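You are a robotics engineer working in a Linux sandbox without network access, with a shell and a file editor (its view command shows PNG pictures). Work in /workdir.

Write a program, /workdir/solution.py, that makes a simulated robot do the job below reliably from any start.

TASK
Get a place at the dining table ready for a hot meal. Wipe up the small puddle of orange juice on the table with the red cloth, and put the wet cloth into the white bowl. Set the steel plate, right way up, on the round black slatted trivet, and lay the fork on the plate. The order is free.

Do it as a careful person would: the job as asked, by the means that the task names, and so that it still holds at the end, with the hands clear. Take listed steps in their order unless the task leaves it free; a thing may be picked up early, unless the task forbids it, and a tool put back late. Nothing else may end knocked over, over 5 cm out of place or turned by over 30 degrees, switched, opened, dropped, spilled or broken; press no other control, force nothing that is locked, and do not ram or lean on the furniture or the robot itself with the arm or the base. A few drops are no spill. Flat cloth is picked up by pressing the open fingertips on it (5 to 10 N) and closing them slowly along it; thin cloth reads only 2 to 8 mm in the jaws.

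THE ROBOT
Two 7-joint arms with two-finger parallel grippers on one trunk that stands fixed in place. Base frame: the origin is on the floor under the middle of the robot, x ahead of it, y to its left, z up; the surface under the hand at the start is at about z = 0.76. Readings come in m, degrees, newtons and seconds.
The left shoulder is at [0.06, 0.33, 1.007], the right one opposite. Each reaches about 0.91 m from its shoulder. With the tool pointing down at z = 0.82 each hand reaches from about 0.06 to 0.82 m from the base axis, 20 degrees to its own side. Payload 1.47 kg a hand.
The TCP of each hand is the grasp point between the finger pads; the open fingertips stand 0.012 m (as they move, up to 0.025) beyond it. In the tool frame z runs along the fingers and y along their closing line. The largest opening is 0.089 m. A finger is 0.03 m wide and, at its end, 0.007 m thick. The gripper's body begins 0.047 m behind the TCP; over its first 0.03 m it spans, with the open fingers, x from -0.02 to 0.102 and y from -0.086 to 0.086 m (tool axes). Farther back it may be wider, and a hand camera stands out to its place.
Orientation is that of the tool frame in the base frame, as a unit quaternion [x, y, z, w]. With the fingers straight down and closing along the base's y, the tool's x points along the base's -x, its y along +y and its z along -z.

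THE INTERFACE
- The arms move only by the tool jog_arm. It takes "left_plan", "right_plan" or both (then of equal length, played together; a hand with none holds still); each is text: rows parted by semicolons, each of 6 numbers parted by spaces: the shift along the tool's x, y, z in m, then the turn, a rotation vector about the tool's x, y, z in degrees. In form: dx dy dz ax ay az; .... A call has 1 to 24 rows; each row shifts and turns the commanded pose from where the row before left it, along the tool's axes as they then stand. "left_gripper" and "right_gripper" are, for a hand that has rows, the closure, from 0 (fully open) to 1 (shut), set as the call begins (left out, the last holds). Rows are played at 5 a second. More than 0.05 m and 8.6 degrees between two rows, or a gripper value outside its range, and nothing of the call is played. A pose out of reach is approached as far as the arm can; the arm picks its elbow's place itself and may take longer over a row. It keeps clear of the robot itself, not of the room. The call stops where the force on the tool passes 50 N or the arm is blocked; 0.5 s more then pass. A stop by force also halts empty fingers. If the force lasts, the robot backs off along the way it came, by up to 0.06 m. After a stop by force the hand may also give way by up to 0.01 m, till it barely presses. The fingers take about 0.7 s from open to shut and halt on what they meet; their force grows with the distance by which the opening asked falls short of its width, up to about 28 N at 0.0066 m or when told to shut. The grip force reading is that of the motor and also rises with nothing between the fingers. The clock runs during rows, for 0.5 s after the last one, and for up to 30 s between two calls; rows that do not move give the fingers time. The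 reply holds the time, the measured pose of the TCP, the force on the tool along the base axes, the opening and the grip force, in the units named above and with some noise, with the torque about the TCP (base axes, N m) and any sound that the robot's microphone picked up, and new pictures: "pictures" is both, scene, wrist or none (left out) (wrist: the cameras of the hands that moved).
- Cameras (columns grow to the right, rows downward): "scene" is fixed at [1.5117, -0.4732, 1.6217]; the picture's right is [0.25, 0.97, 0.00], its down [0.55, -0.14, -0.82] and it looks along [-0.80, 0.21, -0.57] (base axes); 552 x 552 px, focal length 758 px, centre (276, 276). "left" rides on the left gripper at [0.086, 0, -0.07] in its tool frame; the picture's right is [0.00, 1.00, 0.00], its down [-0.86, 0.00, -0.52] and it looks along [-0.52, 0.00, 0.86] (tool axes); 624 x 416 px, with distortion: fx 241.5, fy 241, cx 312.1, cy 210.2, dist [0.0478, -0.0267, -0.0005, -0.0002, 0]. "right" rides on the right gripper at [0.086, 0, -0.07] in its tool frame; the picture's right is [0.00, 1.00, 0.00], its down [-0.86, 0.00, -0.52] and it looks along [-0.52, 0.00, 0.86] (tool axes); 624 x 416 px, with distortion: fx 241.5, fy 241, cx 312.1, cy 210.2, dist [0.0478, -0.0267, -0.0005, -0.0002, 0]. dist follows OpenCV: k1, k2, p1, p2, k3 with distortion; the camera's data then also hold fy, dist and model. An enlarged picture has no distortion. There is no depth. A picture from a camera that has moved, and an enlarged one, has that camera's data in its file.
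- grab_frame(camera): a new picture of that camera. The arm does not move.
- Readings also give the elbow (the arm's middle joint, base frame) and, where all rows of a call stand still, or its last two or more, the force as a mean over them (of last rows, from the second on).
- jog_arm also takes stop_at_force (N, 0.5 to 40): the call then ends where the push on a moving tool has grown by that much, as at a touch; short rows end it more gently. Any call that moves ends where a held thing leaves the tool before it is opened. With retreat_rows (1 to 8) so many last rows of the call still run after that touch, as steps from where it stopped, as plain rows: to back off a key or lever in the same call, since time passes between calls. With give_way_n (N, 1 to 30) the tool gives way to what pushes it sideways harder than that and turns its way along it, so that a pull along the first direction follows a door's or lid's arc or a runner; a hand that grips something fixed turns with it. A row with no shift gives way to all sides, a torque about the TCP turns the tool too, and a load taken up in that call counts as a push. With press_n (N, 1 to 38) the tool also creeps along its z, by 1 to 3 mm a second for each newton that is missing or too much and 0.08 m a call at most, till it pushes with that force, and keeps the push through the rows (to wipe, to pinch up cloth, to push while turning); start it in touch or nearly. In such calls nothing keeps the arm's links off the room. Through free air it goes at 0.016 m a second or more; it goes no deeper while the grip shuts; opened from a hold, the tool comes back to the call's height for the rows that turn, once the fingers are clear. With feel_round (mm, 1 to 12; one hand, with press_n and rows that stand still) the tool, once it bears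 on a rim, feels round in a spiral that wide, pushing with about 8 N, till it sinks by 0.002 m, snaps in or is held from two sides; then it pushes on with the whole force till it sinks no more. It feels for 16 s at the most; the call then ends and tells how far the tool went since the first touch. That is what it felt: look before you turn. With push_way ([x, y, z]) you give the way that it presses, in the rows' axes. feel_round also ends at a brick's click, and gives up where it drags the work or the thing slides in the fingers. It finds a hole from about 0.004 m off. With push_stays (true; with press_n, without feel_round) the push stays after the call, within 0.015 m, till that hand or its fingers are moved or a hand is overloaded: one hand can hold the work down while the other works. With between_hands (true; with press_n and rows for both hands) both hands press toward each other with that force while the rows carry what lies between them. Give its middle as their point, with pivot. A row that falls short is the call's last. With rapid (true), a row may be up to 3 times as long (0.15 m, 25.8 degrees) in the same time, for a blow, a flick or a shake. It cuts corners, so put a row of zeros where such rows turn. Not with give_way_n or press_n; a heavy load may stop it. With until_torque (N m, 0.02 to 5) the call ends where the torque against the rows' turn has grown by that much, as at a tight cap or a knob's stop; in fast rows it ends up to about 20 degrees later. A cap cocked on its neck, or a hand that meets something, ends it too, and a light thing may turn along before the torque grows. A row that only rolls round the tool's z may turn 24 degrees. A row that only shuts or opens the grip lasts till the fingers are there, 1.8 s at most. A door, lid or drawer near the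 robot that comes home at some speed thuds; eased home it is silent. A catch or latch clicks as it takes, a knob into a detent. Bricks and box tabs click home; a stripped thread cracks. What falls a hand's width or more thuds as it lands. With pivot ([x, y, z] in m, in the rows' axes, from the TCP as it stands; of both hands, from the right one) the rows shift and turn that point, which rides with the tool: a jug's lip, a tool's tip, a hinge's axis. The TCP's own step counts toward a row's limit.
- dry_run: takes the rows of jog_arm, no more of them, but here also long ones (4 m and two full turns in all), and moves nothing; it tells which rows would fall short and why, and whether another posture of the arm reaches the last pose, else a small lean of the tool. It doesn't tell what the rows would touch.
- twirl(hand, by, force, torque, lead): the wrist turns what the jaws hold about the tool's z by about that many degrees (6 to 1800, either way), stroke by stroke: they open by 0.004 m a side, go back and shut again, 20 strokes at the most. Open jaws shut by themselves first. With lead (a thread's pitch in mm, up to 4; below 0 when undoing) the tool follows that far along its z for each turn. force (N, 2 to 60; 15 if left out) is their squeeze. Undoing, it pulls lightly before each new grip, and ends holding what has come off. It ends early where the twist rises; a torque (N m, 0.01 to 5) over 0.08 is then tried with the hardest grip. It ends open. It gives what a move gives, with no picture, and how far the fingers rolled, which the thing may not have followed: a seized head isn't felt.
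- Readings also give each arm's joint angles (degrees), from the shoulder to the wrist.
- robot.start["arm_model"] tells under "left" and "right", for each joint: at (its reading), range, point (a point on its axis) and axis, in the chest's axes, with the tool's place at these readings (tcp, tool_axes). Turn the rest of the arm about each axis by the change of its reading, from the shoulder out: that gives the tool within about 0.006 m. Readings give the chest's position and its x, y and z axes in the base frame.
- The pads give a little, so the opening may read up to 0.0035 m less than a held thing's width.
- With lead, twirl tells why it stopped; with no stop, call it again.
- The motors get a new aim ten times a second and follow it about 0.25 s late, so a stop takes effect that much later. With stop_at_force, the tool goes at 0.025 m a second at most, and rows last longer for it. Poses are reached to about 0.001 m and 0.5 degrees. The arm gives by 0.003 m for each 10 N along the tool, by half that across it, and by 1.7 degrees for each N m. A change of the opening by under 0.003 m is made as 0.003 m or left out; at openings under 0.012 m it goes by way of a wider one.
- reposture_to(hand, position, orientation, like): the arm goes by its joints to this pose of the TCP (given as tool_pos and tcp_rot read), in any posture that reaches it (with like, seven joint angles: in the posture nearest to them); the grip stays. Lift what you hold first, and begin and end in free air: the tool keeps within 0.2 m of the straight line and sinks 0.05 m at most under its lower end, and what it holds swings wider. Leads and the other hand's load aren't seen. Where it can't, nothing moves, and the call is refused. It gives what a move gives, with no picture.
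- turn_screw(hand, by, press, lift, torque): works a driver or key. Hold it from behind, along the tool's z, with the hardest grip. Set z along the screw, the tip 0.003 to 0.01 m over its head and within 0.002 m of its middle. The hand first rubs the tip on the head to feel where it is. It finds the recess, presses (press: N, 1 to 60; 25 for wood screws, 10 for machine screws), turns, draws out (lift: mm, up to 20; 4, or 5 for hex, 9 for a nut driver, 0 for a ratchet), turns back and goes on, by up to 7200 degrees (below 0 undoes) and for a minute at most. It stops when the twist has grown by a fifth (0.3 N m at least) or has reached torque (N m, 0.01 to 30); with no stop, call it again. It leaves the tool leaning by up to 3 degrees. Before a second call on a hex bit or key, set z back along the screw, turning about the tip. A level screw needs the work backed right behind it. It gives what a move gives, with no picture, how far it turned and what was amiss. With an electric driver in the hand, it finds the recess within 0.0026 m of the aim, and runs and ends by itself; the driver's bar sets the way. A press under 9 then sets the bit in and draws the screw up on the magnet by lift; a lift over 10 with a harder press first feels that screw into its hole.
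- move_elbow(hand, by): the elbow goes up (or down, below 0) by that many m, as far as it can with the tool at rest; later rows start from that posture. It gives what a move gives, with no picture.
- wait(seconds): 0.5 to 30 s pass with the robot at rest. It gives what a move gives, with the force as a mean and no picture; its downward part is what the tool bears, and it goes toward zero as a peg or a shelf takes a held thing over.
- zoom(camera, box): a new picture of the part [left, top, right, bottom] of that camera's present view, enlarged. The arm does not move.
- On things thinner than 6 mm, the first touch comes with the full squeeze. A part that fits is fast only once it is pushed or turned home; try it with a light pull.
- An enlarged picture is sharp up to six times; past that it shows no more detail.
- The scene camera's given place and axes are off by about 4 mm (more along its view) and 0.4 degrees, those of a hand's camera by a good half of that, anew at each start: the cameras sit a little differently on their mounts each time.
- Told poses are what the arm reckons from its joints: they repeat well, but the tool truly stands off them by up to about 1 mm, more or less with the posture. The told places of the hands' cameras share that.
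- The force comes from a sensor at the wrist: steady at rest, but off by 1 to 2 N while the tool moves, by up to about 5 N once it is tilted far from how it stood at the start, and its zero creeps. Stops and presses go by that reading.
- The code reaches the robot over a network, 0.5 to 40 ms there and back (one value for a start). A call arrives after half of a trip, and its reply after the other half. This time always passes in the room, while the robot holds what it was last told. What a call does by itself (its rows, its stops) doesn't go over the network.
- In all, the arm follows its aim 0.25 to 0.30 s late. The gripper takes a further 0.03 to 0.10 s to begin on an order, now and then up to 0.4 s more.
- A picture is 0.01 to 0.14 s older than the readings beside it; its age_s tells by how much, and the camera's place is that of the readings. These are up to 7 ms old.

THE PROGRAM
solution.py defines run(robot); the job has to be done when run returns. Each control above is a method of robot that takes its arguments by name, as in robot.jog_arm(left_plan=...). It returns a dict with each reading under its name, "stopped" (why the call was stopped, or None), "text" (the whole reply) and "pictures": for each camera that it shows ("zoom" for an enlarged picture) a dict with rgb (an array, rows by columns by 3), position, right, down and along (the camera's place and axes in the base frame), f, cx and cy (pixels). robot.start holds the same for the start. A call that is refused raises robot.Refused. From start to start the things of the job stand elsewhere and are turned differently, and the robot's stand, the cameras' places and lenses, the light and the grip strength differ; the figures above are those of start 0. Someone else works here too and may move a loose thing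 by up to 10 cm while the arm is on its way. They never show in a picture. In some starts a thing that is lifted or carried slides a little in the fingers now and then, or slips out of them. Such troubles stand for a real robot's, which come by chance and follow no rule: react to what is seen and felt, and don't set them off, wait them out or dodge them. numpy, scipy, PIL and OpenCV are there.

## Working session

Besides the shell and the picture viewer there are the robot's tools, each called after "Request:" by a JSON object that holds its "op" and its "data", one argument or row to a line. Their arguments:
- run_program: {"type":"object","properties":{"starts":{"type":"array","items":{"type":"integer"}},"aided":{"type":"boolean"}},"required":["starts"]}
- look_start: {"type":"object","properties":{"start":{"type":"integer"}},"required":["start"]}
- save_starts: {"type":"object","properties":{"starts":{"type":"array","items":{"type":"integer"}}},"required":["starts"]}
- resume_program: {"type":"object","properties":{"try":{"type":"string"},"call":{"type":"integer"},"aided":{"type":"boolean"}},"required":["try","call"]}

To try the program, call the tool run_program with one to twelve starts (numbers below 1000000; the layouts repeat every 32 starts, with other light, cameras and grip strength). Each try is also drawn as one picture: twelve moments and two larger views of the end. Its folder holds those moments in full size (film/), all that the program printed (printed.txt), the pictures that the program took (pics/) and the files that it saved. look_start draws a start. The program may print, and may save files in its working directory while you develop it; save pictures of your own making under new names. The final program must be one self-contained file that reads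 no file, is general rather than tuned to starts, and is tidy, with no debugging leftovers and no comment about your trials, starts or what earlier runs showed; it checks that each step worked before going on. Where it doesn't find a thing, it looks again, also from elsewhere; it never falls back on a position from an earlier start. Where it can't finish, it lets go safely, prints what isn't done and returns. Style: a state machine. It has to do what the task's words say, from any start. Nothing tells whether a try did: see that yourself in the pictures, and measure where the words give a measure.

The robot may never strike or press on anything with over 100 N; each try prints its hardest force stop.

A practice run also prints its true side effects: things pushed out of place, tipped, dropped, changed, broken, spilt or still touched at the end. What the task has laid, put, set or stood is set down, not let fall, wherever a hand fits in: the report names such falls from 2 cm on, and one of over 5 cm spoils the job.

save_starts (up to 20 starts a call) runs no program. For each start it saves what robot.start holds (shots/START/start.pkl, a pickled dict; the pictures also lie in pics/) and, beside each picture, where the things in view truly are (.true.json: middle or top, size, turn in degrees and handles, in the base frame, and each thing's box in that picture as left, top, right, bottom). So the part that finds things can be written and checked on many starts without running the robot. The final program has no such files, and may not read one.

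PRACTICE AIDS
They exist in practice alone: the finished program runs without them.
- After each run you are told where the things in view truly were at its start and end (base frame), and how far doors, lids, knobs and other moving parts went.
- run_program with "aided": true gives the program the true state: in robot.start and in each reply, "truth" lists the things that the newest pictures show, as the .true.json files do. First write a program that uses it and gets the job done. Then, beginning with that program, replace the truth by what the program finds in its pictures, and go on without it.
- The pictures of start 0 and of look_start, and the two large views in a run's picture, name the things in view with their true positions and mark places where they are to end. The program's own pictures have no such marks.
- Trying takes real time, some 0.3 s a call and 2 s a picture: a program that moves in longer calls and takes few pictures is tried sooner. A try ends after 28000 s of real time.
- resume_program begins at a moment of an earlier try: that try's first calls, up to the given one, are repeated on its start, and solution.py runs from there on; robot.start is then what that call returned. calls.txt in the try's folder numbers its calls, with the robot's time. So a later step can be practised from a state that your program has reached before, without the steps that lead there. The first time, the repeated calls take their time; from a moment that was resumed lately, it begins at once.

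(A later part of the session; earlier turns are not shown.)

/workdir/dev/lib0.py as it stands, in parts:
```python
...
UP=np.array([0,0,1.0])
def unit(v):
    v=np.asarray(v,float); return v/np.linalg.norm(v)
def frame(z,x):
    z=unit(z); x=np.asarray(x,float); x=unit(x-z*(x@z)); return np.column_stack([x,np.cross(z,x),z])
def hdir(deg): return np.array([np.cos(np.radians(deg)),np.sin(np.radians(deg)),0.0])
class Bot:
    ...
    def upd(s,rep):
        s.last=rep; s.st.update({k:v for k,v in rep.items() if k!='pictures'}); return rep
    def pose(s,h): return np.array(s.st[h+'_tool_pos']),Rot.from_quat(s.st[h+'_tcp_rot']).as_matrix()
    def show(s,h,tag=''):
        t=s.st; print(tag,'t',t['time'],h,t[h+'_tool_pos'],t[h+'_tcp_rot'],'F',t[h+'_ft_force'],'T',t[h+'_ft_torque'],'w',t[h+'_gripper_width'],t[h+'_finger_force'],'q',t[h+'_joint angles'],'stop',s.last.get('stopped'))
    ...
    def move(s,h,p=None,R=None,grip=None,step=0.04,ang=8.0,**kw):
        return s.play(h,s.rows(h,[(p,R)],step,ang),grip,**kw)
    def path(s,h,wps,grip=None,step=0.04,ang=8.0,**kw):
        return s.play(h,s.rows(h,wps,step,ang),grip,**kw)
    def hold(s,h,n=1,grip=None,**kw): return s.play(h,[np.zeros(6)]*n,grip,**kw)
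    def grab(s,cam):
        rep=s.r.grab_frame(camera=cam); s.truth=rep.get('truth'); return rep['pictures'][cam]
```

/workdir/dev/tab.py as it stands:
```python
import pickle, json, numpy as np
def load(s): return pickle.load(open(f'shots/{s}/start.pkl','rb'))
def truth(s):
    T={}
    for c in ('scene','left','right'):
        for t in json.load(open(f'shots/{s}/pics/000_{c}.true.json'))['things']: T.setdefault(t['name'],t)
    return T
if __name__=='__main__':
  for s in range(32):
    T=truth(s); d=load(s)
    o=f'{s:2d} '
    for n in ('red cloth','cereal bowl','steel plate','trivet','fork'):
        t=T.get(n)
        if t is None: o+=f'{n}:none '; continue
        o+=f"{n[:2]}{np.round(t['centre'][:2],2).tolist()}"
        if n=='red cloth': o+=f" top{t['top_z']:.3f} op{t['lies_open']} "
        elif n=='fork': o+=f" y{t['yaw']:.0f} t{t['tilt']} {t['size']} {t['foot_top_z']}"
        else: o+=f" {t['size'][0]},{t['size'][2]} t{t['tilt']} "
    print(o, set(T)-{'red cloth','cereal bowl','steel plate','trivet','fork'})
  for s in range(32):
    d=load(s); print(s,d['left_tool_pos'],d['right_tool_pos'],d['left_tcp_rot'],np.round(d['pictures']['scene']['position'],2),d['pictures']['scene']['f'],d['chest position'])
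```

Request:
{"op": "run_program", "data": {
  "starts": [2],
  "aided": true
}}

```text
start 2: the program ran to its end; ended at 57 s after 72 calls; force stops 0; side effects: none; picture: runs/004_start2/film.png
truly, at the start (base frame, m): red cloth middle [0.908, -0.151, 0.773], its own corners [[0.857, -0.02, 0.763], [0.831, -0.169, 0.766], [0.851, -0.242, 0.783], [0.966, -0.049, 0.781]], 51% lying open; cereal bowl middle [0.65, -0.29, 0.794], turned -90.0 degrees; steel plate middle [0.426, -0.07, 0.774], turned 174.0 degrees; trivet middle [0.37, 0.17, 0.769], turned -90.0 degrees; fork middle [0.766, 0.142, 0.771], turned -125.0 degrees
truly, at the end (base frame, m): red cloth middle [0.908, -0.151, 0.773], its own corners [[0.857, -0.02, 0.763], [0.831, -0.169, 0.766], [0.851, -0.242, 0.783], [0.966, -0.049, 0.781]], 51% lying open; cereal bowl middle [0.65, -0.29, 0.794], turned -90.0 degrees; steel plate middle [0.426, -0.07, 0.774], turned 174.0 degrees; trivet middle [0.37, 0.17, 0.769], turned -90.0 degrees; fork middle [0.766, 0.142, 0.771], turned -125.0 degrees
0, -0.1] T [0.01, -0.01, -0.01] w 0.0 22.6 q [138.6, -99.8, -21.0, 136.5, -77.4, 122.3, -173.5] stop None
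PLATE [0.426, -0.07, 0.774] 0 [0.76, 0.787]
down t 33.5 right [0.3726, -0.1783, 1.1227] [-0.626, 0.706, -0.019, 0.33] F [0.2, -0.4, 0.2] T [0.02, 0.03, 0.03] w 0.0 22.9 q [163.2, -111.1, -7.7, 140.1, -89.0, 144.0, -175.2] stop None
open t 34.8 right [0.3726, -0.1784, 1.1227] [-0.63, 0.703, -0.017, 0.33] F [0.1, -0.1, 0.1] T [-0.01, 0.02, 0.01] w 0.024 0.0 q [163.2, -111.3, -7.5, 140.0, -88.9, 143.9, -175.6] stop None
PLATE 45 0.022 [0.426, -0.07, 0.774] 0 [0.76, 0.787]
pre t 37.8 right [0.3717, -0.1785, 1.1215] [-0.63, 0.703, -0.017, 0.33] F [-0.1, -0.1, 0.1] T [-0.01, 0.01, -0.01] w 0.024 0.1 q [163.2, -111.5, -7.6, 140.3, -88.8, 143.8, -175.5] stop None
pre2 t 38.5 right [0.3717, -0.1785, 1.1215] [-0.63, 0.703, -0.017, 0.33] F [-0.4, -0.2, -0.2] T [0.03, -0.05, -0.02] w 0.024 0.1 q [163.2, -111.5, -7.6, 140.3, -88.8, 143.8, -175.5] stop None
in t 41.9 right [0.367, -0.1772, 1.1023] [-0.638, 0.7, 0.006, 0.319] F [-0.6, 0.1, -0.3] T [-0.02, -0.1, -0.06] w 0.024 0.0 q [164.9, -115.7, -6.3, 142.0, -87.8, 144.7, -175.3] stop None
aim [ 0.41647012 -0.17892706  0.79348528]
closed t 43.7 right [0.367, -0.1772, 1.1024] [-0.638, 0.7, 0.006, 0.319] F [-0.3, -0.1, -0.3] T [0.02, -0.05, -0.02] w 0.0 22.2 q [165.0, -115.7, -6.3, 142.0, -87.8, 144.8, -175.3] stop None
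PLATE [0.426, -0.07, 0.774] 0 [0.76, 0.787]
up t 46.0 right [0.3667, -0.1774, 1.1277] [-0.638, 0.7, 0.006, 0.319] F [-0.6, -0.1, -0.4] T [0.03, -0.1, -0.05] w 0.0 22.7 q [158.0, -109.4, -10.1, 137.7, -83.4, 138.4, -174.6] stop None
PLATE [0.426, -0.07, 0.774] 0 [0.76, 0.787]
up t 48.3 right [0.3665, -0.1777, 1.1521] [-0.638, 0.7, 0.006, 0.319] F [-0.3, 0.2, -0.3] T [-0.01, -0.05, -0.03] w 0.0 22.8 q [151.0, -103.2, -13.5, 133.5, -79.4, 131.8, -175.1] stop None
PLATE [0.426, -0.07, 0.774] 0 [0.76, 0.787]
up t 50.6 right [0.3665, -0.1777, 1.1775] [-0.638, 0.7, 0.006, 0.319] F [-0.6, 0.2, -0.1] T [-0.03, -0.08, -0.06] w 0.0 22.2 q [150.9, -98.1, -13.1, 128.7, -78.1, 131.3, -175.2] stop None
PLATE [0.426, -0.07, 0.774] 0 [0.76, 0.787]
down t 53.2 right [0.3668, -0.178, 1.1651] [-0.654, 0.684, 0.005, 0.325] F [0.1, 0.0, -0.5] T [0.01, -0.03, -0.01] w 0.0 22.7 q [175.3, -103.9, 0.9, 130.9, -89.4, 152.9, -175.2] stop None
open t 54.5 right [0.3668, -0.178, 1.1652] [-0.654, 0.684, 0.005, 0.325] F [0.1, -0.1, -0.7] T [0.04, -0.04, 0.01] w 0.024 0.0 q [175.3, -103.9, 0.9, 130.9, -89.4, 152.9, -175.2] stop None
```

```bash
cd /workdir; d=$(ls -d runs/* | tail -1); sed -E 's/ q \[[^]]*\]//; s/right \[/[/' $d/printed.txt | cut -c1-210; ls $d/pics/*right.png
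```

```text
PLATE 35 0.027 [0.426, -0.07, 0.774] 0 [0.76, 0.787]
pre t 3.1 [0.3813, -0.1891, 1.0093] [-0.572, 0.764, -0.011, 0.3] F [-0.5, 0.5, 0.4] T [-0.07, -0.03, -0.05] w 0.0235 0.1 stop None
pre2 t 3.8 [0.38, -0.1886, 1.0089] [-0.571, 0.764, -0.012, 0.3] F [0.0, 0.0, -0.1] T [0.01, -0.02, -0.01] w 0.0235 0.0 stop None
in t 5.3 [0.3789, -0.1874, 1.0081] [-0.574, 0.762, -0.014, 0.299] F [0.0, -0.1, 0.5] T [-0.01, 0.03, 0.01] w 0.0235 0.1 stop None
aim [ 0.41669118 -0.17640035  0.79147079]
closed t 6.8 [0.3789, -0.1874, 1.0081] [-0.574, 0.762, -0.014, 0.3] F [0.1, 0.1, 0.3] T [-0.03, 0.03, -0.01] w 0.0 22.8 stop None
PLATE [0.426, -0.07, 0.774] 0 [0.76, 0.787]
up t 9.1 [0.3794, -0.1871, 1.0329] [-0.574, 0.762, -0.014, 0.3] F [-0.1, 0.0, 0.0] T [0.0, -0.01, -0.02] w 0.0 22.6 stop None
PLATE [0.426, -0.07, 0.774] 0 [0.76, 0.787]
up t 11.4 [0.3798, -0.187, 1.0583] [-0.574, 0.762, -0.014, 0.3] F [-0.3, -0.1, -0.2] T [0.03, -0.05, -0.01] w 0.0 22.5 stop None
PLATE [0.426, -0.07, 0.774] 0 [0.76, 0.787]
up t 13.7 [0.3794, -0.1871, 1.0825] [-0.574, 0.762, -0.014, 0.3] F [-0.1, -0.1, -0.2] T [0.03, -0.03, -0.01] w 0.0 22.7 stop None
PLATE [0.426, -0.07, 0.774] 0 [0.76, 0.787]
down t 15.6 [0.3796, -0.1852, 1.0689] [-0.6, 0.736, -0.016, 0.313] F [-0.1, 0.2, 0.1] T [-0.03, -0.02, -0.02] w 0.0 22.5 stop None
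open t 17.2 [0.3796, -0.1841, 1.0681] [-0.6, 0.736, -0.016, 0.313] F [-0.4, -0.3, -0.1] T [0.03, -0.07, -0.02] w 0.024 0.2 stop None
PLATE 28 0.032 [0.426, -0.07, 0.774] 0 [0.76, 0.787]
pre t 20.2 [0.3755, -0.1823, 1.0671] [-0.604, 0.732, -0.018, 0.315] F [0.2, -0.2, -0.3] T [0.05, 0.0, 0.02] w 0.024 0.0 stop None
pre2 t 21.0 [0.3755, -0.1823, 1.0671] [-0.604, 0.732, -0.017, 0.315] F [0.2, 0.0, 0.2] T [-0.01, 0.04, 0.01] w 0.024 0.1 stop None
in t 23.2 [0.3718, -0.1788, 1.0649] [-0.607, 0.728, -0.019, 0.318] F [0.2, -0.4, 0.3] T [0.04, 0.05, 0.04] w 0.024 0.0 stop None
aim [ 0.41700189 -0.17284884  0.7900737 ]
closed t 24.7 [0.3719, -0.1789, 1.0646] [-0.607, 0.728, -0.019, 0.318] F [-0.3, 0.0, 0.3] T [-0.02, -0.01, -0.03] w 0.0 22.7 stop None
PLATE [0.426, -0.07, 0.774] 0 [0.76, 0.787]
up t 27.0 [0.3717, -0.1789, 1.0891] [-0.607, 0.728, -0.019, 0.318] F [-0.1, -0.1, -0.3] T [0.02, -0.03, -0.01] w 0.0 22.8 stop None
PLATE [0.426, -0.07, 0.774] 0 [0.76, 0.787]
up t 29.3 [0.3715, -0.1785, 1.1145] [-0.607, 0.728, -0.019, 0.318] F [-0.3, -0.1, 0.0] T [0.0, -0.03, -0.02] w 0.0 23.1 stop None
PLATE [0.426, -0.07, 0.774] 0 [0.76, 0.787]
up t 31.6 [0.3718, -0.1787, 1.1401] [-0.607, 0.728, -0.019, 0.318] F [0.0, 0.0, -0.1] T [0.01, -0.01, -0.01] w 0.0 22.6 stop None
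PLATE [0.426, -0.07, 0.774] 0 [0.76, 0.787]
down t 33.5 [0.3726, -0.1783, 1.1227] [-0.626, 0.706, -0.019, 0.33] F [0.2, -0.4, 0.2] T [0.02, 0.03, 0.03] w 0.0 22.9 stop None
open t 34.8 [0.3726, -0.1784, 1.1227] [-0.63, 0.703, -0.017, 0.33] F [0.1, -0.1, 0.1] T [-0.01, 0.02, 0.01] w 0.024 0.0 stop None
PLATE 45 0.022 [0.426, -0.07, 0.774] 0 [0.76, 0.787]
pre t 37.8 [0.3717, -0.1785, 1.1215] [-0.63, 0.703, -0.017, 0.33] F [-0.1, -0.1, 0.1] T [-0.01, 0.01, -0.01] w 0.024 0.1 stop None
pre2 t 38.5 [0.3717, -0.1785, 1.1215] [-0.63, 0.703, -0.017, 0.33] F [-0.4, -0.2, -0.2] T [0.03, -0.05, -0.02] w 0.024 0.1 stop None
in t 41.9 [0.367, -0.1772, 1.1023] [-0.638, 0.7, 0.006, 0.319] F [-0.6, 0.1, -0.3] T [-0.02, -0.1, -0.06] w 0.024 0.0 stop None
aim [ 0.41647012 -0.17892706  0.79348528]
closed t 43.7 [0.367, -0.1772, 1.1024] [-0.638, 0.7, 0.006, 0.319] F [-0.3, -0.1, -0.3] T [0.02, -0.05, -0.02] w 0.0 22.2 stop None
PLATE [0.426, -0.07, 0.774] 0 [0.76, 0.787]
up t 46.0 [0.3667, -0.1774, 1.1277] [-0.638, 0.7, 0.006, 0.319] F [-0.6, -0.1, -0.4] T [0.03, -0.1, -0.05] w 0.0 22.7 stop None
PLATE [0.426, -0.07, 0.774] 0 [0.76, 0.787]
up t 48.3 [0.3665, -0.1777, 1.1521] [-0.638, 0.7, 0.006, 0.319] F [-0.3, 0.2, -0.3] T [-0.01, -0.05, -0.03] w 0.0 22.8 stop None
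PLATE [0.426, -0.07, 0.774] 0 [0.76, 0.787]
up t 50.6 [0.3665, -0.1777, 1.1775] [-0.638, 0.7, 0.006, 0.319] F [-0.6, 0.2, -0.1] T [-0.03, -0.08, -0.06] w 0.0 22.2 stop None
PLATE [0.426, -0.07, 0.774] 0 [0.76, 0.787]
down t 53.2 [0.3668, -0.178, 1.1651] [-0.654, 0.684, 0.005, 0.325] F [0.1, 0.0, -0.5] T [0.01, -0.03, -0.01] w 0.0 22.7 stop None
open t 54.5 [0.3668, -0.178, 1.1652] [-0.654, 0.684, 0.005, 0.325] F [0.1, -0.1, -0.7] T [0.04, -0.04, 0.01] w 0.024 0.0 stop None
runs/004_start2/pics/000_right.png
runs/004_start2/pics/005_right.png
runs/004_start2/pics/007_right.png
runs/004_start2/pics/018_right.png
runs/004_start2/pics/031_right.png
runs/004_start2/pics/032_right.png
runs/004_start2/pics/044_right.png
runs/004_start2/pics/057_right.png
runs/004_start2/pics/058_right.png
runs/004_start2/pics/070_right.png
```

```bash
cd /workdir; cat > dev/kin.py <<'E'
class Kinematics:
    """One arm's joint model, in the base frame and in radians."""

    def __init__(self, start, side):
        model = start["arm_model"][side]
        origin, axes = np.array(start["chest position"]), np.array(start["chest axes"])
        self.zero = np.radians(model["at"])
        self.low, self.high = np.radians(model["range"]).T
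        self.points = origin + np.array(model["point"]) @ axes
        self.axes = np.array([unit(a) for a in np.array(model["axis"]) @ axes])
        self.tcp = origin + np.array(model["tcp"]) @ axes
        self.tool = Rot.from_matrix((np.array(model["tool_axes"]) @ axes).T).as_matrix()
        self.shoulder = self.points[0]
        self.cross = np.array([np.cross(np.eye(3), a) for a in self.axes])
        self.cross2 = self.cross @ self.cross

    def forward(self, q):
        """TCP position and axes, and each joint's point and axis."""
        d = (q - self.zero)[:, None, None]
        turns = np.eye(3) + np.sin(d) * self.cross + (1 - np.cos(d)) * self.cross2
        R, t = np.eye(3), np.zeros(3)
        points, axes = np.empty((7, 3)), np.empty((7, 3))
        for i in range(7):
            points[i], axes[i] = R @ self.points[i] + t, R @ self.axes[i]
            R = R @ turns[i]
            t = points[i] - R @ self.points[i]
        return R @ self.tcp + t, R @ self.tool, points, axes

    def solve(self, p, R, q, steps=40):
        """The posture near q that reaches the pose, or None."""
        q = np.array(q, float)
        for _ in range(steps):
            p0, R0, points, axes = self.forward(q)
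            error = np.r_[p - p0, 0.3 * Rot.from_matrix(R @ R0.T).as_rotvec()]
            size = np.linalg.norm(error)
            if size < 3e-4:
                return q
            J = np.vstack([np.cross(axes, p0 - points).T, 0.3 * axes.T])
            step = J.T @ np.linalg.solve(J @ J.T + (1e-5 + 0.02 * size) * np.eye(6), error)
            q = q + step * min(1.0, 0.5 / np.abs(step).max())
        return None
E
python3 - <<'E'
import sys; sys.path.insert(0,'dev')
from tab import *
exec(open('dev/lib0.py').read()); exec(open('dev/kin.py').read())
np.set_printoptions(precision=3,suppress=True,linewidth=200)
for s in range(32):
    d=load(s); print(s,d['left_joint angles'],d['right_joint angles'])
d=load(1)
for h in ('left','right'):
    k=Kinematics(d,h)
    print(h,*k.forward(np.zeros(7)),sep='\n')
k=Kinematics(d,'right')
print(k.forward(np.radians([41.2, 20.8, -65.2, 140.3, 63.0, 80.0, -158.0]))[0], [0.4049, -0.3077, 0.8196])
print(k.forward(np.radians([52.1, 34.6, -30.4, 106.7, 24.0, 45.2, -80.9]))[0], [0.5651, -0.0972, 0.7842])
E
```

```text
0 [32.3, 11.5, 9.8, 81.6, -1.9, 87.0, -137.8] [-79.0, -22.1, 48.3, 100.2, 16.4, 94.7, 148.5]
1 [53.6, -25.0, -17.3, 121.2, -7.3, 83.0, -141.3] [64.6, -26.6, -24.6, 112.0, -10.8, 92.5, -138.1]
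2 [54.5, -23.3, -17.3, 115.7, -6.7, 86.6, -141.0] [63.6, -30.9, -25.0, 120.3, -12.6, 88.1, -137.7]
3 [41.6, -21.3, -7.2, 111.9, -2.6, 89.4, -145.1] [64.9, -34.7, -24.8, 114.9, -13.9, 97.0, -137.7]
4 [27.2, -6.7, 1.7, 111.0, 0.2, 75.7, -151.1] [74.2, -43.3, -41.0, 123.5, -26.8, 91.7, -139.0]
5 [40.0, 5.3, 10.2, 96.1, -0.9, 78.7, -129.6] [-63.6, -24.4, 26.9, 122.3, 10.9, 79.9, 139.3]
6 [46.9, -13.6, -7.9, 113.8, -1.9, 79.7, -140.5] [77.2, -37.9, -42.3, 118.0, -24.5, 91.7, -139.3]
7 [72.6, -24.3, -42.3, 121.3, -16.4, 77.6, -143.5] [67.4, -31.8, -26.5, 113.9, -13.6, 95.0, -136.8]
8 [53.6, -21.1, -16.0, 109.7, -5.7, 90.7, -141.5] [63.5, -25.2, -23.6, 108.9, -9.9, 94.5, -138.8]
9 [46.8, -13.2, -7.7, 108.3, -1.8, 84.8, -140.6] [64.7, -27.0, -24.8, 113.5, -11.0, 91.3, -137.9]
10 [72.9, -23.4, -42.0, 119.0, -15.7, 79.3, -143.7] [88.5, -43.4, -47.2, 116.6, -30.3, 95.2, -132.6]
11 [73.0, -22.8, -42.4, 120.3, -15.6, 77.5, -143.6] [61.1, -30.4, -23.5, 121.7, -11.6, 86.7, -138.7]
12 [27.5, -5.3, 2.5, 110.6, 0.2, 74.7, -150.0] [65.0, -29.0, -25.3, 116.1, -12.0, 90.6, -137.5]
13 [27.8, -5.4, 2.1, 109.5, 0.2, 75.9, -150.1] [92.6, -42.7, -53.6, 112.4, -33.2, 95.3, -135.7]
14 [51.8, -18.8, -14.0, 112.2, -4.5, 86.0, -141.1] [80.2, -33.2, -47.6, 123.8, -24.3, 80.8, -138.1]
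15 [38.1, -14.6, -0.8, 113.9, -0.2, 80.8, -142.8] [74.7, -41.3, -43.5, 127.3, -27.2, 85.7, -138.6]
16 [28.9, 10.8, 13.2, 84.5, -2.5, 85.0, -137.8] [-66.1, -36.5, 38.7, 114.5, 22.0, 95.3, 148.6]
17 [52.0, -20.7, -14.8, 117.1, -5.3, 83.1, -141.4] [61.2, -28.4, -22.9, 118.6, -10.8, 87.9, -138.9]
18 [46.1, 2.3, 1.7, 96.8, -0.1, 81.0, -132.3] [-62.9, -17.9, 29.3, 104.5, 8.6, 91.2, 145.3]
19 [37.7, -12.9, -0.2, 104.1, 0.0, 88.8, -142.6] [80.6, -32.1, -47.4, 122.0, -23.3, 81.8, -138.5]
20 [54.3, -22.4, -16.9, 110.3, -6.3, 91.2, -141.5] [94.5, -42.0, -55.4, 108.7, -33.6, 97.0, -137.1]
21 [41.0, 0.9, 4.3, 85.9, 0.0, 93.2, -134.6] [-60.5, -20.4, 30.3, 118.4, 10.3, 79.6, 146.3]
22 [66.5, -24.9, -25.8, 110.9, -10.5, 91.7, -137.5] [64.8, -29.1, -24.7, 111.8, -11.8, 95.0, -138.1]
23 [25.8, -4.4, -0.2, 107.4, 0.0, 77.0, -154.5] [62.2, -29.9, -48.5, 119.1, -22.1, 82.3, -159.1]
24 [39.9, -19.6, -4.8, 120.2, -1.6, 79.4, -144.4] [62.5, -33.7, -24.3, 120.7, -13.2, 90.7, -138.2]
25 [51.2, -17.8, -13.2, 116.6, -4.1, 80.8, -140.8] [58.1, -27.3, -20.9, 120.5, -9.5, 85.3, -139.8]
26 [54.1, -22.7, -17.0, 119.9, -6.6, 81.9, -140.9] [94.1, -49.7, -47.6, 104.8, -36.8, 109.4, -135.0]
27 [33.3, -11.4, 4.6, 104.9, 0.9, 86.5, -142.2] [74.1, -48.2, -38.8, 121.6, -28.1, 98.3, -138.5]
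28 [24.6, 7.4, 15.2, 96.3, -2.0, 76.5, -139.9] [-73.6, -16.5, 46.3, 109.4, 11.9, 82.3, 149.9]
29 [27.2, -7.2, 1.6, 111.6, 0.2, 75.5, -151.3] [58.9, -25.8, -21.2, 119.7, -9.1, 84.6, -139.5]
30 [46.5, 3.3, 1.7, 93.1, -0.1, 83.6, -131.8] [-59.3, -29.0, 21.9, 126.7, 10.6, 80.7, 138.4]
31 [51.9, -19.0, -14.1, 114.2, -4.6, 84.1, -141.1] [74.2, -41.9, -42.7, 126.5, -27.0, 87.2, -138.9]
left
[-0.041  0.33   1.889]
[[-1.  0. -0.]
 [-0. -1. -0.]
 [-0. -0.  1.]]
[[ 0.06   0.33   1.007]
 [ 0.06   0.33   1.007]
 [ 0.06   0.33   1.3  ]
 [ 0.113  0.33   1.3  ]
 [ 0.035  0.33   1.643]
 [ 0.035  0.33   1.643]
 [-0.041  0.33   1.74 ]]
[[ 0.  0. -1.]
 [ 0.  1.  0.]
 [ 0.  0. -1.]
 [-0.  1.  0.]
 [ 0.  0. -1.]
 [ 0.  1.  0.]
 [ 0.  0. -1.]]
right
[-0.041 -0.33   1.889]
[[-1. -0.  0.]
 [ 0. -1.  0.]
 [ 0.  0.  1.]]
[[ 0.06  -0.33   1.007]
 [ 0.06  -0.33   1.007]
 [ 0.06  -0.33   1.3  ]
 [ 0.113 -0.33   1.3  ]
 [ 0.035 -0.33   1.643]
 [ 0.035 -0.33   1.643]
 [-0.041 -0.33   1.74 ]]
[[ 0.  0.  1.]
 [ 0.  1.  0.]
 [ 0.  0.  1.]
 [-0.  1.  0.]
 [ 0.  0.  1.]
 [ 0.  1. -0.]
 [ 0.  0.  1.]]
[ 0.404 -0.308  0.819] [0.4049, -0.3077, 0.8196]
[ 0.565 -0.097  0.784] [0.5651, -0.0972, 0.7842]
```

```bash
cd /workdir; cat >> dev/kin.py <<'E'

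    def margin(self, q):
        """Least distance of a joint from the end of its range, in degrees."""
        return np.degrees(min((q - self.low).min(), (self.high - q).min()))

    def posture(self, p, R, swivel=0.0):
        """An elbow-up posture for the pose, or None."""
        wrist = p - 0.2 * R[:, 2] - self.shoulder
        heading = np.arctan2(wrist[1], wrist[0]) * self.axes[0][2]
        reach = np.hypot(wrist[0], wrist[1])
        q = np.array([heading, 2.2 * reach - 0.75, swivel, 2.9 - 2.5 * reach, 0.0, 1.0, 0.0])
        roll = Rot.from_matrix(R @ self.forward(q)[1].T).as_quat(canonical=True)
        q[6] = 2 * np.arctan2(roll[:3] @ self.forward(q)[3][6], roll[3])
        q = self.solve(p, R, q, steps=80)
        return None if q is None else (q + np.pi) % (2 * np.pi) - np.pi
E
cat > dev/aid.py <<'E'
def truth(b,name,cam='scene'):
    b.grab(cam)
    for t in b.truth:
        if t['name']==name: return t
def goto(b,K,h,p,R):
    q=K[h].posture(p,R); print('posture',np.degrees(q).round(0))
    b.upd(b.r.reposture_to(hand=h,position=[float(v) for v in p],orientation=Rot.from_matrix(R).as_quat().tolist(),like=np.degrees(q).tolist())); b.show(h,'repost')
E
cat dev/lib0.py dev/kin.py dev/aid.py > solution.py; cat >> solution.py <<'E'
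def rimpose(c,az,al,L,w,zB=0.785,clear=0.003):
    o=hdir(az); a=np.radians(al)
    d=-o*np.cos(a)-UP*np.sin(a); n=-o*np.sin(a)+UP*np.cos(a)
    B=np.array([c[0],c[1],zB])+o*0.115
    p=B+d*(L-0.024)+n*(w/2-clear)
    x=np.cross(UP,o)   # camera side
    return p,frame(d,x),d,n,B
def run(robot):
    b=Bot(robot); h='right'; K={h:Kinematics(robot.start,h) for h in ('left','right')}
    for (al,L) in [(35,0.027),(28,0.032),(45,0.022)]:
        t=truth(b,'steel plate'); print('PLATE',al,L,t['centre'],t['tilt'],t['foot_top_z'])
        c=np.array(t['centre']); w=0.024
        p,R,d,n,B=rimpose(c,-95,al,L,w,clear=0.002)
        goto(b,K,h,p-d*0.05+UP*0.12,R)
        b.move(h,p-d*0.045,R,grip=1-w/0.0887); b.show(h,'pre2')
        b.move(h,p,R,step=0.005,stop_at_force=4,pictures='wrist'); b.show(h,'in'); print('aim',p)
        b.hold(h,4,grip=1,pictures='wrist'); b.show(h,'closed')
        t=truth(b,'steel plate'); print('PLATE',t['centre'],t['tilt'],t['foot_top_z'])
        for k in range(2):
            p1,R1=b.pose(h)
            b.move(h,p1+UP*0.03,R1,step=0.008); b.hold(h,2); b.show(h,'up')
            t=truth(b,'steel plate'); print('PLATE',t['centre'],t['tilt'],t['foot_top_z'])
        b.grab(h)
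        b.move(h,p+UP*0.003,R,step=0.008); b.show(h,'down')
        b.hold(h,3,grip=1-w/0.0887); b.show(h,'open')
        b.move(h,p-d*0.045,R,step=0.01); b.move(h,p-d*0.05+UP*0.08,R)
E
cat > dev/last.sh <<'E'
d=$(ls -d /workdir/runs/* | tail -1); echo $d; sed -E 's/ right \[/ [/; s/ left \[/ [/; s/\] \[[^]]*\] F/] F/; s/stop None//; s/stop stopped in/STOP/' $d/printed.txt | cut -c1-${1:-190}
E
```

```text
(no output)
```

Request:
{"op": "run_program", "data": {
  "starts": [2],
  "aided": true
}}

```text
start 2: the program ran to its end; ended at 54 s after 51 calls; force stops 0; side effects: none; picture: runs/005_start2/film.png
truly, at the start (base frame, m): red cloth middle [0.908, -0.151, 0.773], its own corners [[0.857, -0.02, 0.763], [0.831, -0.169, 0.766], [0.851, -0.242, 0.783], [0.966, -0.049, 0.781]], 51% lying open; cereal bowl middle [0.65, -0.29, 0.794], turned -90.0 degrees; steel plate middle [0.426, -0.07, 0.774], turned 174.0 degrees; trivet middle [0.37, 0.17, 0.769], turned -90.0 degrees; fork middle [0.766, 0.142, 0.771], turned -125.0 degrees
truly, at the end (base frame, m): red cloth middle [0.908, -0.151, 0.773], its own corners [[0.857, -0.02, 0.763], [0.831, -0.169, 0.766], [0.851, -0.242, 0.783], [0.966, -0.049, 0.781]], 51% lying open; cereal bowl middle [0.65, -0.29, 0.794], turned -90.0 degrees; steel plate middle [0.427, -0.068, 0.774], turned 171.0 degrees; trivet middle [0.37, 0.17, 0.769], turned -90.0 degrees; fork middle [0.766, 0.142, 0.771], turned -125.0 degrees
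.48, -0.06, -0.03] w 0.0055 27.2 q [-5.6, 10.5, -1.7, 146.5, 76.9, 65.8, -65.1] stop None
PLATE [0.426, -0.074, 0.788] 11 [0.75, 0.825]
up t 30.4 right [0.4177, -0.1852, 0.8548] [0.859, -0.036, 0.025, -0.511] F [-0.6, -0.6, -0.6] T [-0.08, -0.02, -0.06] w 0.0024 24.5 q [-5.2, 4.2, -1.7, 147.6, 74.3, 66.0, -59.3] stop None
PLATE [0.426, -0.082, 0.799] 22 [0.742, 0.857]
down t 32.6 right [0.4179, -0.1771, 0.7947] [0.85, -0.038, 0.026, -0.525] F [-0.9, -1.1, 3.5] T [0.59, -0.11, -0.11] w 0.0088 28.3 q [-5.3, 17.2, -0.6, 144.8, 80.9, 65.1, -70.4] stop None
open t 34.1 right [0.4177, -0.1745, 0.7951] [0.856, -0.037, 0.024, -0.514] F [0.1, 3.9, 6.8] T [-0.36, 0.04, -0.09] w 0.0229 0.0 q [-4.5, 16.3, -0.2, 145.1, 80.8, 63.5, -69.4] stop None
PLATE 45 0.022 [0.428, -0.06, 0.774] 0 [0.76, 0.787]
posture [  1. -18.  -4. 147.  52.  62. -28.]
repost t 38.1 right [0.4151, -0.2035, 0.9494] [0.923, -0.039, 0.015, -0.382] F [-0.1, 0.1, 0.1] T [-0.04, -0.01, -0.03] w 0.024 0.0 q [1.2, -17.9, -4.2, 146.4, 51.3, 62.0, -27.6] stop None
pre2 t 39.4 right [0.4155, -0.2013, 0.824] [0.923, -0.041, 0.016, -0.382] F [-0.5, -0.6, -0.6] T [0.08, -0.04, -0.05] w 0.024 0.0 q [3.9, 1.1, -3.8, 149.3, 67.3, 49.8, -49.7] stop None
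in t 41.7 right [0.4194, -0.168, 0.7944] [0.923, -0.042, 0.017, -0.382] F [-0.8, 0.1, 0.1] T [-0.05, -0.09, -0.11] w 0.024 0.1 q [7.1, 7.5, -0.3, 147.4, 76.4, 45.3, -54.4] stop None
aim [ 0.41847012 -0.16892706  0.79348528]
closed t 43.3 right [0.4195, -0.1677, 0.7952] [0.921, -0.039, 0.018, -0.387] F [-0.8, 1.0, 2.0] T [0.38, -0.17, 0.08] w 0.018 28.0 q [6.7, 7.7, -0.4, 147.4, 76.7, 46.1, -55.3] stop None
PLATE [0.428, -0.059, 0.775] 1 [0.759, 0.79]
up t 45.6 right [0.4196, -0.168, 0.8252] [0.92, -0.041, 0.019, -0.39] F [-0.1, -0.9, 2.4] T [0.54, -0.07, -0.04] w 0.0136 27.8 q [6.6, 2.0, -0.9, 148.5, 72.6, 47.7, -49.5] stop None
PLATE [0.428, -0.064, 0.787] 11 [0.751, 0.823]
up t 47.9 right [0.4194, -0.1669, 0.8551] [0.919, -0.04, 0.019, -0.392] F [-0.5, 0.9, 3.1] T [0.59, -0.1, -0.05] w 0.0088 27.7 q [6.4, -3.3, -1.1, 149.0, 68.3, 49.7, -43.6] stop None
PLATE [0.427, -0.071, 0.8] 22 [0.742, 0.858]
down t 50.0 right [0.4195, -0.1717, 0.7976] [0.922, -0.042, 0.02, -0.384] F [0.7, -1.6, 4.1] T [0.74, -0.12, -0.01] w 0.0172 28.0 q [6.5, 7.0, -0.5, 147.7, 76.0, 45.8, -54.5] stop None
open t 51.8 right [0.4193, -0.1717, 0.7975] [0.922, -0.04, 0.019, -0.385] F [-0.2, -0.4, -1.2] T [0.06, -0.02, -0.05] w 0.0244 0.6 q [6.4, 7.0, -0.5, 147.7, 75.9, 46.0, -54.6] stop None
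```

```bash
cd /workdir; sh dev/last.sh; d=$(ls -d runs/* | tail -1); ls $d/pics/*right.png | xargs -n1 basename | xargs
```

```text
/workdir/runs/005_start2
PLATE 35 0.027 [0.426, -0.07, 0.774] 0 [0.76, 0.787]
posture [ -5. -13.  -6. 147.  59.  69. -40.]
repost t 2.7 [0.4133, -0.2173, 0.94] F [-0.5, 0.1, 0.4] T [-0.07, -0.04, -0.09] w 0.0889 0.1 q [-4.4, -12.8, -6.6, 146.9, 59.0, 69.5, -40.0] 
pre2 t 4.0 [0.4139, -0.2138, 0.8174] F [0.0, -0.2, 0.0] T [-0.01, -0.01, -0.04] w 0.024 0.0 q [-2.7, 7.6, -5.6, 147.3, 71.1, 60.6, -60.9] 
in t 6.6 [0.4164, -0.1762, 0.7911] F [0.2, -0.2, 0.7] T [-0.04, 0.01, -0.01] w 0.0235 0.1 q [0.7, 12.6, -1.7, 146.4, 79.6, 56.4, -64.6] 
aim [ 0.41669118 -0.17640035  0.79147079]
closed t 8.1 [0.4165, -0.176, 0.7917] F [-0.1, 0.8, 2.4] T [0.52, -0.05, -0.05] w 0.0141 28.1 q [0.3, 13.1, -1.8, 146.3, 79.8, 57.5, -65.3] 
PLATE [0.426, -0.069, 0.775] 1 [0.759, 0.79]
up t 10.4 [0.4159, -0.1752, 0.8215] F [-0.2, 0.9, 2.9] T [0.59, -0.09, -0.08] w 0.0097 28.0 q [0.4, 7.1, -2.1, 147.8, 76.9, 58.5, -60.2] 
PLATE [0.425, -0.073, 0.787] 11 [0.751, 0.824]
up t 12.7 [0.4168, -0.175, 0.8509] F [-0.3, -0.1, -1.7] T [-0.21, -0.01, -0.08] w 0.0073 28.1 q [0.8, 0.8, -2.0, 148.7, 73.0, 58.2, -53.4] 
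PLATE [0.425, -0.077, 0.805] 18 [0.755, 0.855]
down t 14.9 [0.4175, -0.1774, 0.7968] F [-0.6, -1.3, 4.4] T [0.73, -0.06, -0.06] w 0.0128 28.0 q [-0.2, 12.5, -2.1, 146.5, 80.0, 58.5, -65.6] 
open t 16.7 [0.4177, -0.1777, 0.7965] F [-0.4, -0.6, -0.5] T [-0.01, -0.03, -0.07] w 0.0244 0.1 q [-0.3, 12.6, -2.1, 146.4, 79.8, 58.5, -65.6] 
PLATE 28 0.032 [0.427, -0.074, 0.774] 0 [0.76, 0.787]
posture [ -8.  -8.  -6. 147.  63.  75. -47.]
repost t 20.3 [0.4139, -0.2205, 0.9335] F [-0.9, 0.6, 0.4] T [-0.13, -0.04, -0.14] w 0.0244 0.1 q [-5.4, -7.9, -9.4, 146.5, 63.2, 74.6, -47.2] 
pre2 t 21.6 [0.4156, -0.2171, 0.8112] F [-0.5, -0.2, 0.1] T [-0.01, -0.04, -0.11] w 0.0244 0.1 q [-4.7, 14.0, -8.1, 144.8, 73.3, 68.8, -67.5] 
in t 24.1 [0.4175, -0.1863, 0.795] F [-0.3, 0.1, 0.4] T [-0.08, -0.02, -0.08] w 0.0244 0.1 q [-5.3, 16.1, -1.3, 145.1, 79.0, 63.9, -69.3] STOP row 10 (right hand): the force on the tool chan
aim [ 0.41800189 -0.17684884  0.7900737 ]
closed t 25.8 [0.4174, -0.1864, 0.7957] F [-0.1, 0.2, 2.5] T [0.57, -0.09, -0.08] w 0.0097 27.8 q [-5.7, 16.7, -1.4, 144.8, 79.1, 65.1, -70.0] 
PLATE [0.427, -0.072, 0.776] 2 [0.759, 0.793]
up t 28.1 [0.4174, -0.1856, 0.8255] F [0.0, 1.1, 2.0] T [0.48, -0.06, -0.03] w 0.0055 27.2 q [-5.6, 10.5, -1.7, 146.5, 76.9, 65.8, -65.1] 
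PLATE [0.426, -0.074, 0.788] 11 [0.75, 0.825]
up t 30.4 [0.4177, -0.1852, 0.8548] F [-0.6, -0.6, -0.6] T [-0.08, -0.02, -0.06] w 0.0024 24.5 q [-5.2, 4.2, -1.7, 147.6, 74.3, 66.0, -59.3] 
PLATE [0.426, -0.082, 0.799] 22 [0.742, 0.857]
down t 32.6 [0.4179, -0.1771, 0.7947] F [-0.9, -1.1, 3.5] T [0.59, -0.11, -0.11] w 0.0088 28.3 q [-5.3, 17.2, -0.6, 144.8, 80.9, 65.1, -70.4] 
open t 34.1 [0.4177, -0.1745, 0.7951] F [0.1, 3.9, 6.8] T [-0.36, 0.04, -0.09] w 0.0229 0.0 q [-4.5, 16.3, -0.2, 145.1, 80.8, 63.5, -69.4] 
PLATE 45 0.022 [0.428, -0.06, 0.774] 0 [0.76, 0.787]
posture [  1. -18.  -4. 147.  52.  62. -28.]
repost t 38.1 [0.4151, -0.2035, 0.9494] F [-0.1, 0.1, 0.1] T [-0.04, -0.01, -0.03] w 0.024 0.0 q [1.2, -17.9, -4.2, 146.4, 51.3, 62.0, -27.6] 
pre2 t 39.4 [0.4155, -0.2013, 0.824] F [-0.5, -0.6, -0.6] T [0.08, -0.04, -0.05] w 0.024 0.0 q [3.9, 1.1, -3.8, 149.3, 67.3, 49.8, -49.7] 
in t 41.7 [0.4194, -0.168, 0.7944] F [-0.8, 0.1, 0.1] T [-0.05, -0.09, -0.11] w 0.024 0.1 q [7.1, 7.5, -0.3, 147.4, 76.4, 45.3, -54.4] 
aim [ 0.41847012 -0.16892706  0.79348528]
closed t 43.3 [0.4195, -0.1677, 0.7952] F [-0.8, 1.0, 2.0] T [0.38, -0.17, 0.08] w 0.018 28.0 q [6.7, 7.7, -0.4, 147.4, 76.7, 46.1, -55.3] 
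PLATE [0.428, -0.059, 0.775] 1 [0.759, 0.79]
up t 45.6 [0.4196, -0.168, 0.8252] F [-0.1, -0.9, 2.4] T [0.54, -0.07, -0.04] w 0.0136 27.8 q [6.6, 2.0, -0.9, 148.5, 72.6, 47.7, -49.5] 
PLATE [0.428, -0.064, 0.787] 11 [0.751, 0.823]
up t 47.9 [0.4194, -0.1669, 0.8551] F [-0.5, 0.9, 3.1] T [0.59, -0.1, -0.05] w 0.0088 27.7 q [6.4, -3.3, -1.1, 149.0, 68.3, 49.7, -43.6] 
PLATE [0.427, -0.071, 0.8] 22 [0.742, 0.858]
down t 50.0 [0.4195, -0.1717, 0.7976] F [0.7, -1.6, 4.1] T [0.74, -0.12, -0.01] w 0.0172 28.0 q [6.5, 7.0, -0.5, 147.7, 76.0, 45.8, -54.5] 
open t 51.8 [0.4193, -0.1717, 0.7975] F [-0.2, -0.4, -1.2] T [0.06, -0.02, -0.05] w 0.0244 0.6 q [6.4, 7.0, -0.5, 147.7, 75.9, 46.0, -54.6] 
000_right.png 004_right.png 006_right.png 014_right.png 023_right.png 024_right.png 033_right.png 042_right.png 043_right.png 052_right.png
```

```bash
cd /workdir; cat >> dev/aid.py <<'E'
def tip(w): return 0.012+np.sqrt(0.055**2-(w/2-0.0089)**2)-0.042
def lean(K,h,p,tilt):
    u=p-K[h].shoulder; u[2]=0; u=unit(u); t=np.radians(tilt)
    return frame(u*np.sin(t)-UP*np.cos(t),u)
def G(w): return float(np.clip(1-w/0.0887,0,1))
E
cat dev/lib0.py dev/kin.py dev/aid.py > solution.py; cat >> solution.py <<'E'
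def run(robot):
    b=Bot(robot); K={h:Kinematics(robot.start,h) for h in ('left','right')}
    h='left'
    t=truth(b,'fork'); print(t)
    c=np.array(t['centre']); a=hdir(t['yaw'])
    x=a if a[0]>0 else -a
    g=np.array(t['handles'][0]); 
    R=frame(-UP,x)
    goto(b,K,h,np.r_[g[:2],0.93],R); b.grab(h); robot.zoom(camera=h,box=[212,30,412,230])
    R2=frame(np.cross(UP,x)*0.9-UP*0.5,UP)
    b.move(h,np.r_[g[:2],0.81],R,grip=G(0.035),pictures='wrist')
    b.move(h,np.r_[g[:2],0.78],R,step=0.004,stop_at_force=3); b.show(h,'touch')
    p,_=b.pose(h)
    b.move(h,p+UP*0.0025,R); b.hold(h,3,grip=1,pictures='wrist'); b.show(h,'closed')
    b.move(h,p+UP*0.04,R,step=0.01,pictures='wrist'); b.show(h,'lift')
    print(truth(b,'fork'))
    b.move(h,p,R,step=0.004,stop_at_force=2); b.show(h,'down')
    b.hold(h,3,grip=G(0.03)); b.move(h,p+UP*0.2,R)
    print(truth(b,'fork'))
    goto(b,K,h,np.array([0.5,0.3,1.1]),frame(-UP,[1,0,0]))
    h='right'
    t=truth(b,'red cloth'); c=np.array(t['centre'])
    p=np.array([c[0]-0.06,c[1],0.93]); R=lean(K,h,p,35)
    goto(b,K,h,p,R); b.grab(h)
    p=np.array([c[0]-0.035,c[1]-0.02,0.85]); R=lean(K,h,p,42)
    b.move(h,p,R,grip=G(0.07),pictures='wrist'); b.show(h,'above')
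    p[2]=0.775
    b.move(h,p,R,step=0.005,stop_at_force=5,pictures='wrist'); b.show(h,'touch')
    p,_=b.pose(h)
    b.move(h,p-R[:,2]*0.003,R,grip=G(0.045)); b.show(h,'half')
    b.hold(h,3,grip=1,pictures='wrist'); b.show(h,'closed')
    b.move(h,p+UP*0.06-np.array([0.02,0,0]),R,step=0.02,pictures='both'); b.show(h,'up')
    b.move(h,p+UP*0.22-np.array([0.10,0,0]),R,step=0.03,pictures='both'); b.show(h,'up')
    print(truth(b,'red cloth'))
E
```

```text
(no output)
```

Request:
{"op": "run_program", "data": {
  "starts": [1],
  "aided": true
}}

```text
start 1: the program ran to its end; ended at 35 s after 25 calls; force stops 0; side effects: red cloth is still touched; red cloth was laid on the spill, not wiped over it; picture: runs/006_start1/film.png
truly, at the start (base frame, m): red cloth middle [0.908, -0.151, 0.773], its own corners [[0.857, -0.02, 0.763], [0.831, -0.169, 0.766], [0.851, -0.242, 0.783], [0.966, -0.049, 0.781]], 51% lying open; cereal bowl middle [0.65, -0.29, 0.794], turned -90.0 degrees; steel plate middle [0.405, -0.147, 0.774], turned 127.0 degrees; trivet middle [0.37, 0.17, 0.769], turned -90.0 degrees; fork middle [0.653, 0.099, 0.771], turned 170.0 degrees
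truly, at the end (base frame, m): red cloth middle [0.793, -0.169, 0.948], its own corners [[0.722, -0.163, 0.877], [0.729, -0.184, 0.979], [0.728, -0.212, 0.965], [0.816, -0.107, 0.876]], 17% lying open; cereal bowl middle [0.65, -0.29, 0.794], turned -90.0 degrees; steel plate middle [0.405, -0.147, 0.774], turned 127.0 degrees; trivet middle [0.37, 0.17, 0.769], turned -90.0 degrees; fork middle [0.653, 0.099, 0.771], turned 170.0 degrees; spoon middle [0.926, -0.375, 0.768], turned 90.0 degrees; lid middle [0.749, 0.274, 0.771], turned -44.0 degrees; toothpick tube middle [0.763, 0.289, 0.771], turned -44.0 degrees; bag of snacks middle [0.796, 0.404, 0.792]
}
down t 14.3 left [0.6805, 0.0933, 0.7859] [0.996, -0.09, 0.002, 0.003] F [-0.1, 0.1, 0.5] T [-0.02, -0.02, 0.0] w 0.0095 24.6 q [20.6, 50.0, 0.2, 73.3, 0.1, 56.5, 10.4] stop stopped in row 11 (left hand): the force on the tool changed by as much as was asked; the commanded pose now lies on the row's line, as far along as the tool got
{'name': 'fork', 'centre': [0.653, 0.099, 0.771], 'size': [0.195, 0.025, 0.022], 'yaw': 170.0, 'tilt': 0, 'foot_top_z': [0.76, 0.782], 'handles': [[0.68, 0.094, 0.767]]}
posture [  4.  -7.   0. 103.   0.  84.   4.]
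repost t 19.7 left [0.5007, 0.2995, 1.1001] [1.0, -0.002, 0.001, 0.0] F [-0.3, -0.1, 0.2] T [0.01, -0.04, -0.01] w 0.0303 0.0 q [9.6, -6.9, -5.2, 102.7, -0.6, 84.2, 4.3] stop None
posture [13. 50.  0. 63.  0. 32. -0.]
repost t 23.2 right [0.8483, -0.1511, 0.9298] [0.948, 0.106, 0.299, -0.036] F [0.5, 0.1, 0.0] T [-0.01, 0.05, 0.0] w 0.0887 0.0 q [12.8, 50.4, -0.1, 63.0, 0.7, 31.6, -0.5] stop None
above t 25.1 right [0.8724, -0.1706, 0.8506] [0.93, 0.09, 0.356, -0.031] F [0.4, 0.2, -0.3] T [-0.01, 0.02, -0.02] w 0.07 0.0 q [11.8, 59.6, -1.0, 64.4, 0.7, 14.2, -0.1] stop None
touch t 28.9 right [0.8743, -0.1702, 0.7886] [0.929, 0.09, 0.358, -0.033] F [0.0, 0.0, 2.0] T [-0.07, -0.04, -0.01] w 0.07 0.6 q [11.5, 67.4, -0.6, 60.8, 0.7, 9.7, -0.2] stop stopped in row 16 (right hand): the force on the tool changed by as much as was asked; the commanded pose now lies on the row's line, as far along as the tool got
half t 29.7 right [0.8714, -0.1709, 0.7917] [0.929, 0.09, 0.357, -0.037] F [0.3, -0.3, 3.0] T [-0.1, -0.03, -0.03] w 0.0452 1.0 q [11.0, 66.2, 0.1, 62.4, 0.8, 9.3, -0.7] stop None
closed t 31.6 right [0.8719, -0.171, 0.7924] [0.929, 0.09, 0.357, -0.037] F [0.1, -0.4, 4.2] T [-0.06, 0.04, 0.02] w 0.0129 25.1 q [11.0, 66.2, 0.2, 62.4, 0.8, 9.3, -0.8] stop None
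up t 32.9 right [0.853, -0.1703, 0.845] [0.93, 0.091, 0.355, -0.034] F [0.5, 0.1, 0.2] T [-0.03, 0.09, 0.01] w 0.0122 24.5 q [12.0, 55.5, -0.7, 72.8, 0.6, 9.9, 0.0] stop None
up t 34.9 right [0.7735, -0.1707, 1.0082] [0.93, 0.091, 0.354, -0.033] F [0.2, -0.2, -0.6] T [0.01, 0.02, 0.03] w 0.0122 24.1 q [15.1, 26.0, -2.8, 94.3, -0.6, 18.1, 2.4] stop None
{'name': 'red cloth', 'centre': [0.793, -0.169, 0.948], 'corners': [[0.852, -0.117, 0.864], [0.725, -0.151, 0.919], [0.729, -0.212, 0.965], [0.844, -0.218, 0.946]], 'top_z': 1.022, 'own_corners': [[0.722, -0.162, 0.877], [0.729, -0.184, 0.979], [0.729, -0.212, 0.965], [0.816, -0.106, 0.876]], 'lies_open': 0.17}
```

```bash
cd /workdir; d=$(ls -d runs/* | tail -1); sh dev/last.sh 250 | head -14;  ls $d/pics/*.png | xargs -n1 basename | xargs
```

```text
/workdir/runs/006_start1
{'name': 'fork', 'centre': [0.653, 0.099, 0.771], 'size': [0.195, 0.025, 0.022], 'yaw': 170.0, 'tilt': 0, 'foot_top_z': [0.76, 0.782], 'handles': [[0.68, 0.094, 0.767]]}
posture [21. 42. -0. 62.  0. 75. 11.]
repost t 3.8 [0.68, 0.0943, 0.9304] F [-0.1, 0.3, 0.1] T [-0.03, -0.01, 0.0] w 0.0887 0.0 q [20.9, 42.6, -0.3, 61.8, 0.5, 75.7, 10.9] 
touch t 7.6 [0.6806, 0.0935, 0.7837] F [0.0, 0.3, 0.8] T [-0.02, 0.02, 0.0] w 0.0357 0.0 q [21.0, 50.4, -0.1, 72.8, -0.1, 56.9, 10.7] STOP row 8 (left hand): the force on the tool changed by as much as was asked; the commanded pose now lies on the ro
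closed t 9.9 [0.6802, 0.0938, 0.7858] F [-0.2, 0.1, 0.1] T [-0.02, -0.03, 0.01] w 0.0095 25.7 q [20.7, 49.7, 0.0, 73.8, 0.4, 56.1, 10.8] 
lift t 11.3 [0.6809, 0.0937, 0.8246] F [0.0, 0.2, -0.4] T [-0.03, -0.02, 0.0] w 0.0095 24.5 q [21.1, 47.5, -0.2, 70.9, -0.1, 61.9, 11.2] 
{'name': 'fork', 'centre': [0.653, 0.099, 0.81], 'size': [0.195, 0.025, 0.022], 'yaw': 170.0, 'tilt': 1, 'foot_top_z': [0.798, 0.822], 'handles': [[0.68, 0.094, 0.806]]}
down t 14.3 [0.6805, 0.0933, 0.7859] F [-0.1, 0.1, 0.5] T [-0.02, -0.02, 0.0] w 0.0095 24.6 q [20.6, 50.0, 0.2, 73.3, 0.1, 56.5, 10.4] STOP row 11 (left hand): the force on the tool changed by as much as was asked; the commanded pose now lies on the 
{'name': 'fork', 'centre': [0.653, 0.099, 0.771], 'size': [0.195, 0.025, 0.022], 'yaw': 170.0, 'tilt': 0, 'foot_top_z': [0.76, 0.782], 'handles': [[0.68, 0.094, 0.767]]}
posture [  4.  -7.   0. 103.   0.  84.   4.]
repost t 19.7 [0.5007, 0.2995, 1.1001] F [-0.3, -0.1, 0.2] T [0.01, -0.04, -0.01] w 0.0303 0.0 q [9.6, -6.9, -5.2, 102.7, -0.6, 84.2, 4.3] 
posture [13. 50.  0. 63.  0. 32. -0.]
repost t 23.2 [0.8483, -0.1511, 0.9298] F [0.5, 0.1, 0.0] T [-0.01, 0.05, 0.0] w 0.0887 0.0 q [12.8, 50.4, -0.1, 63.0, 0.7, 31.6, -0.5] 
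000_left.png 000_right.png 000_scene.png 001_scene.png 003_left.png 004_zoom.png 005_left.png 009_left.png 010_left.png 012_scene.png 017_scene.png 019_scene.png 021_right.png 022_right.png 024_right.png 026_right.png 028_right.png 028_scene.png 029_right.png 029_scene.png 030_scene.png
```

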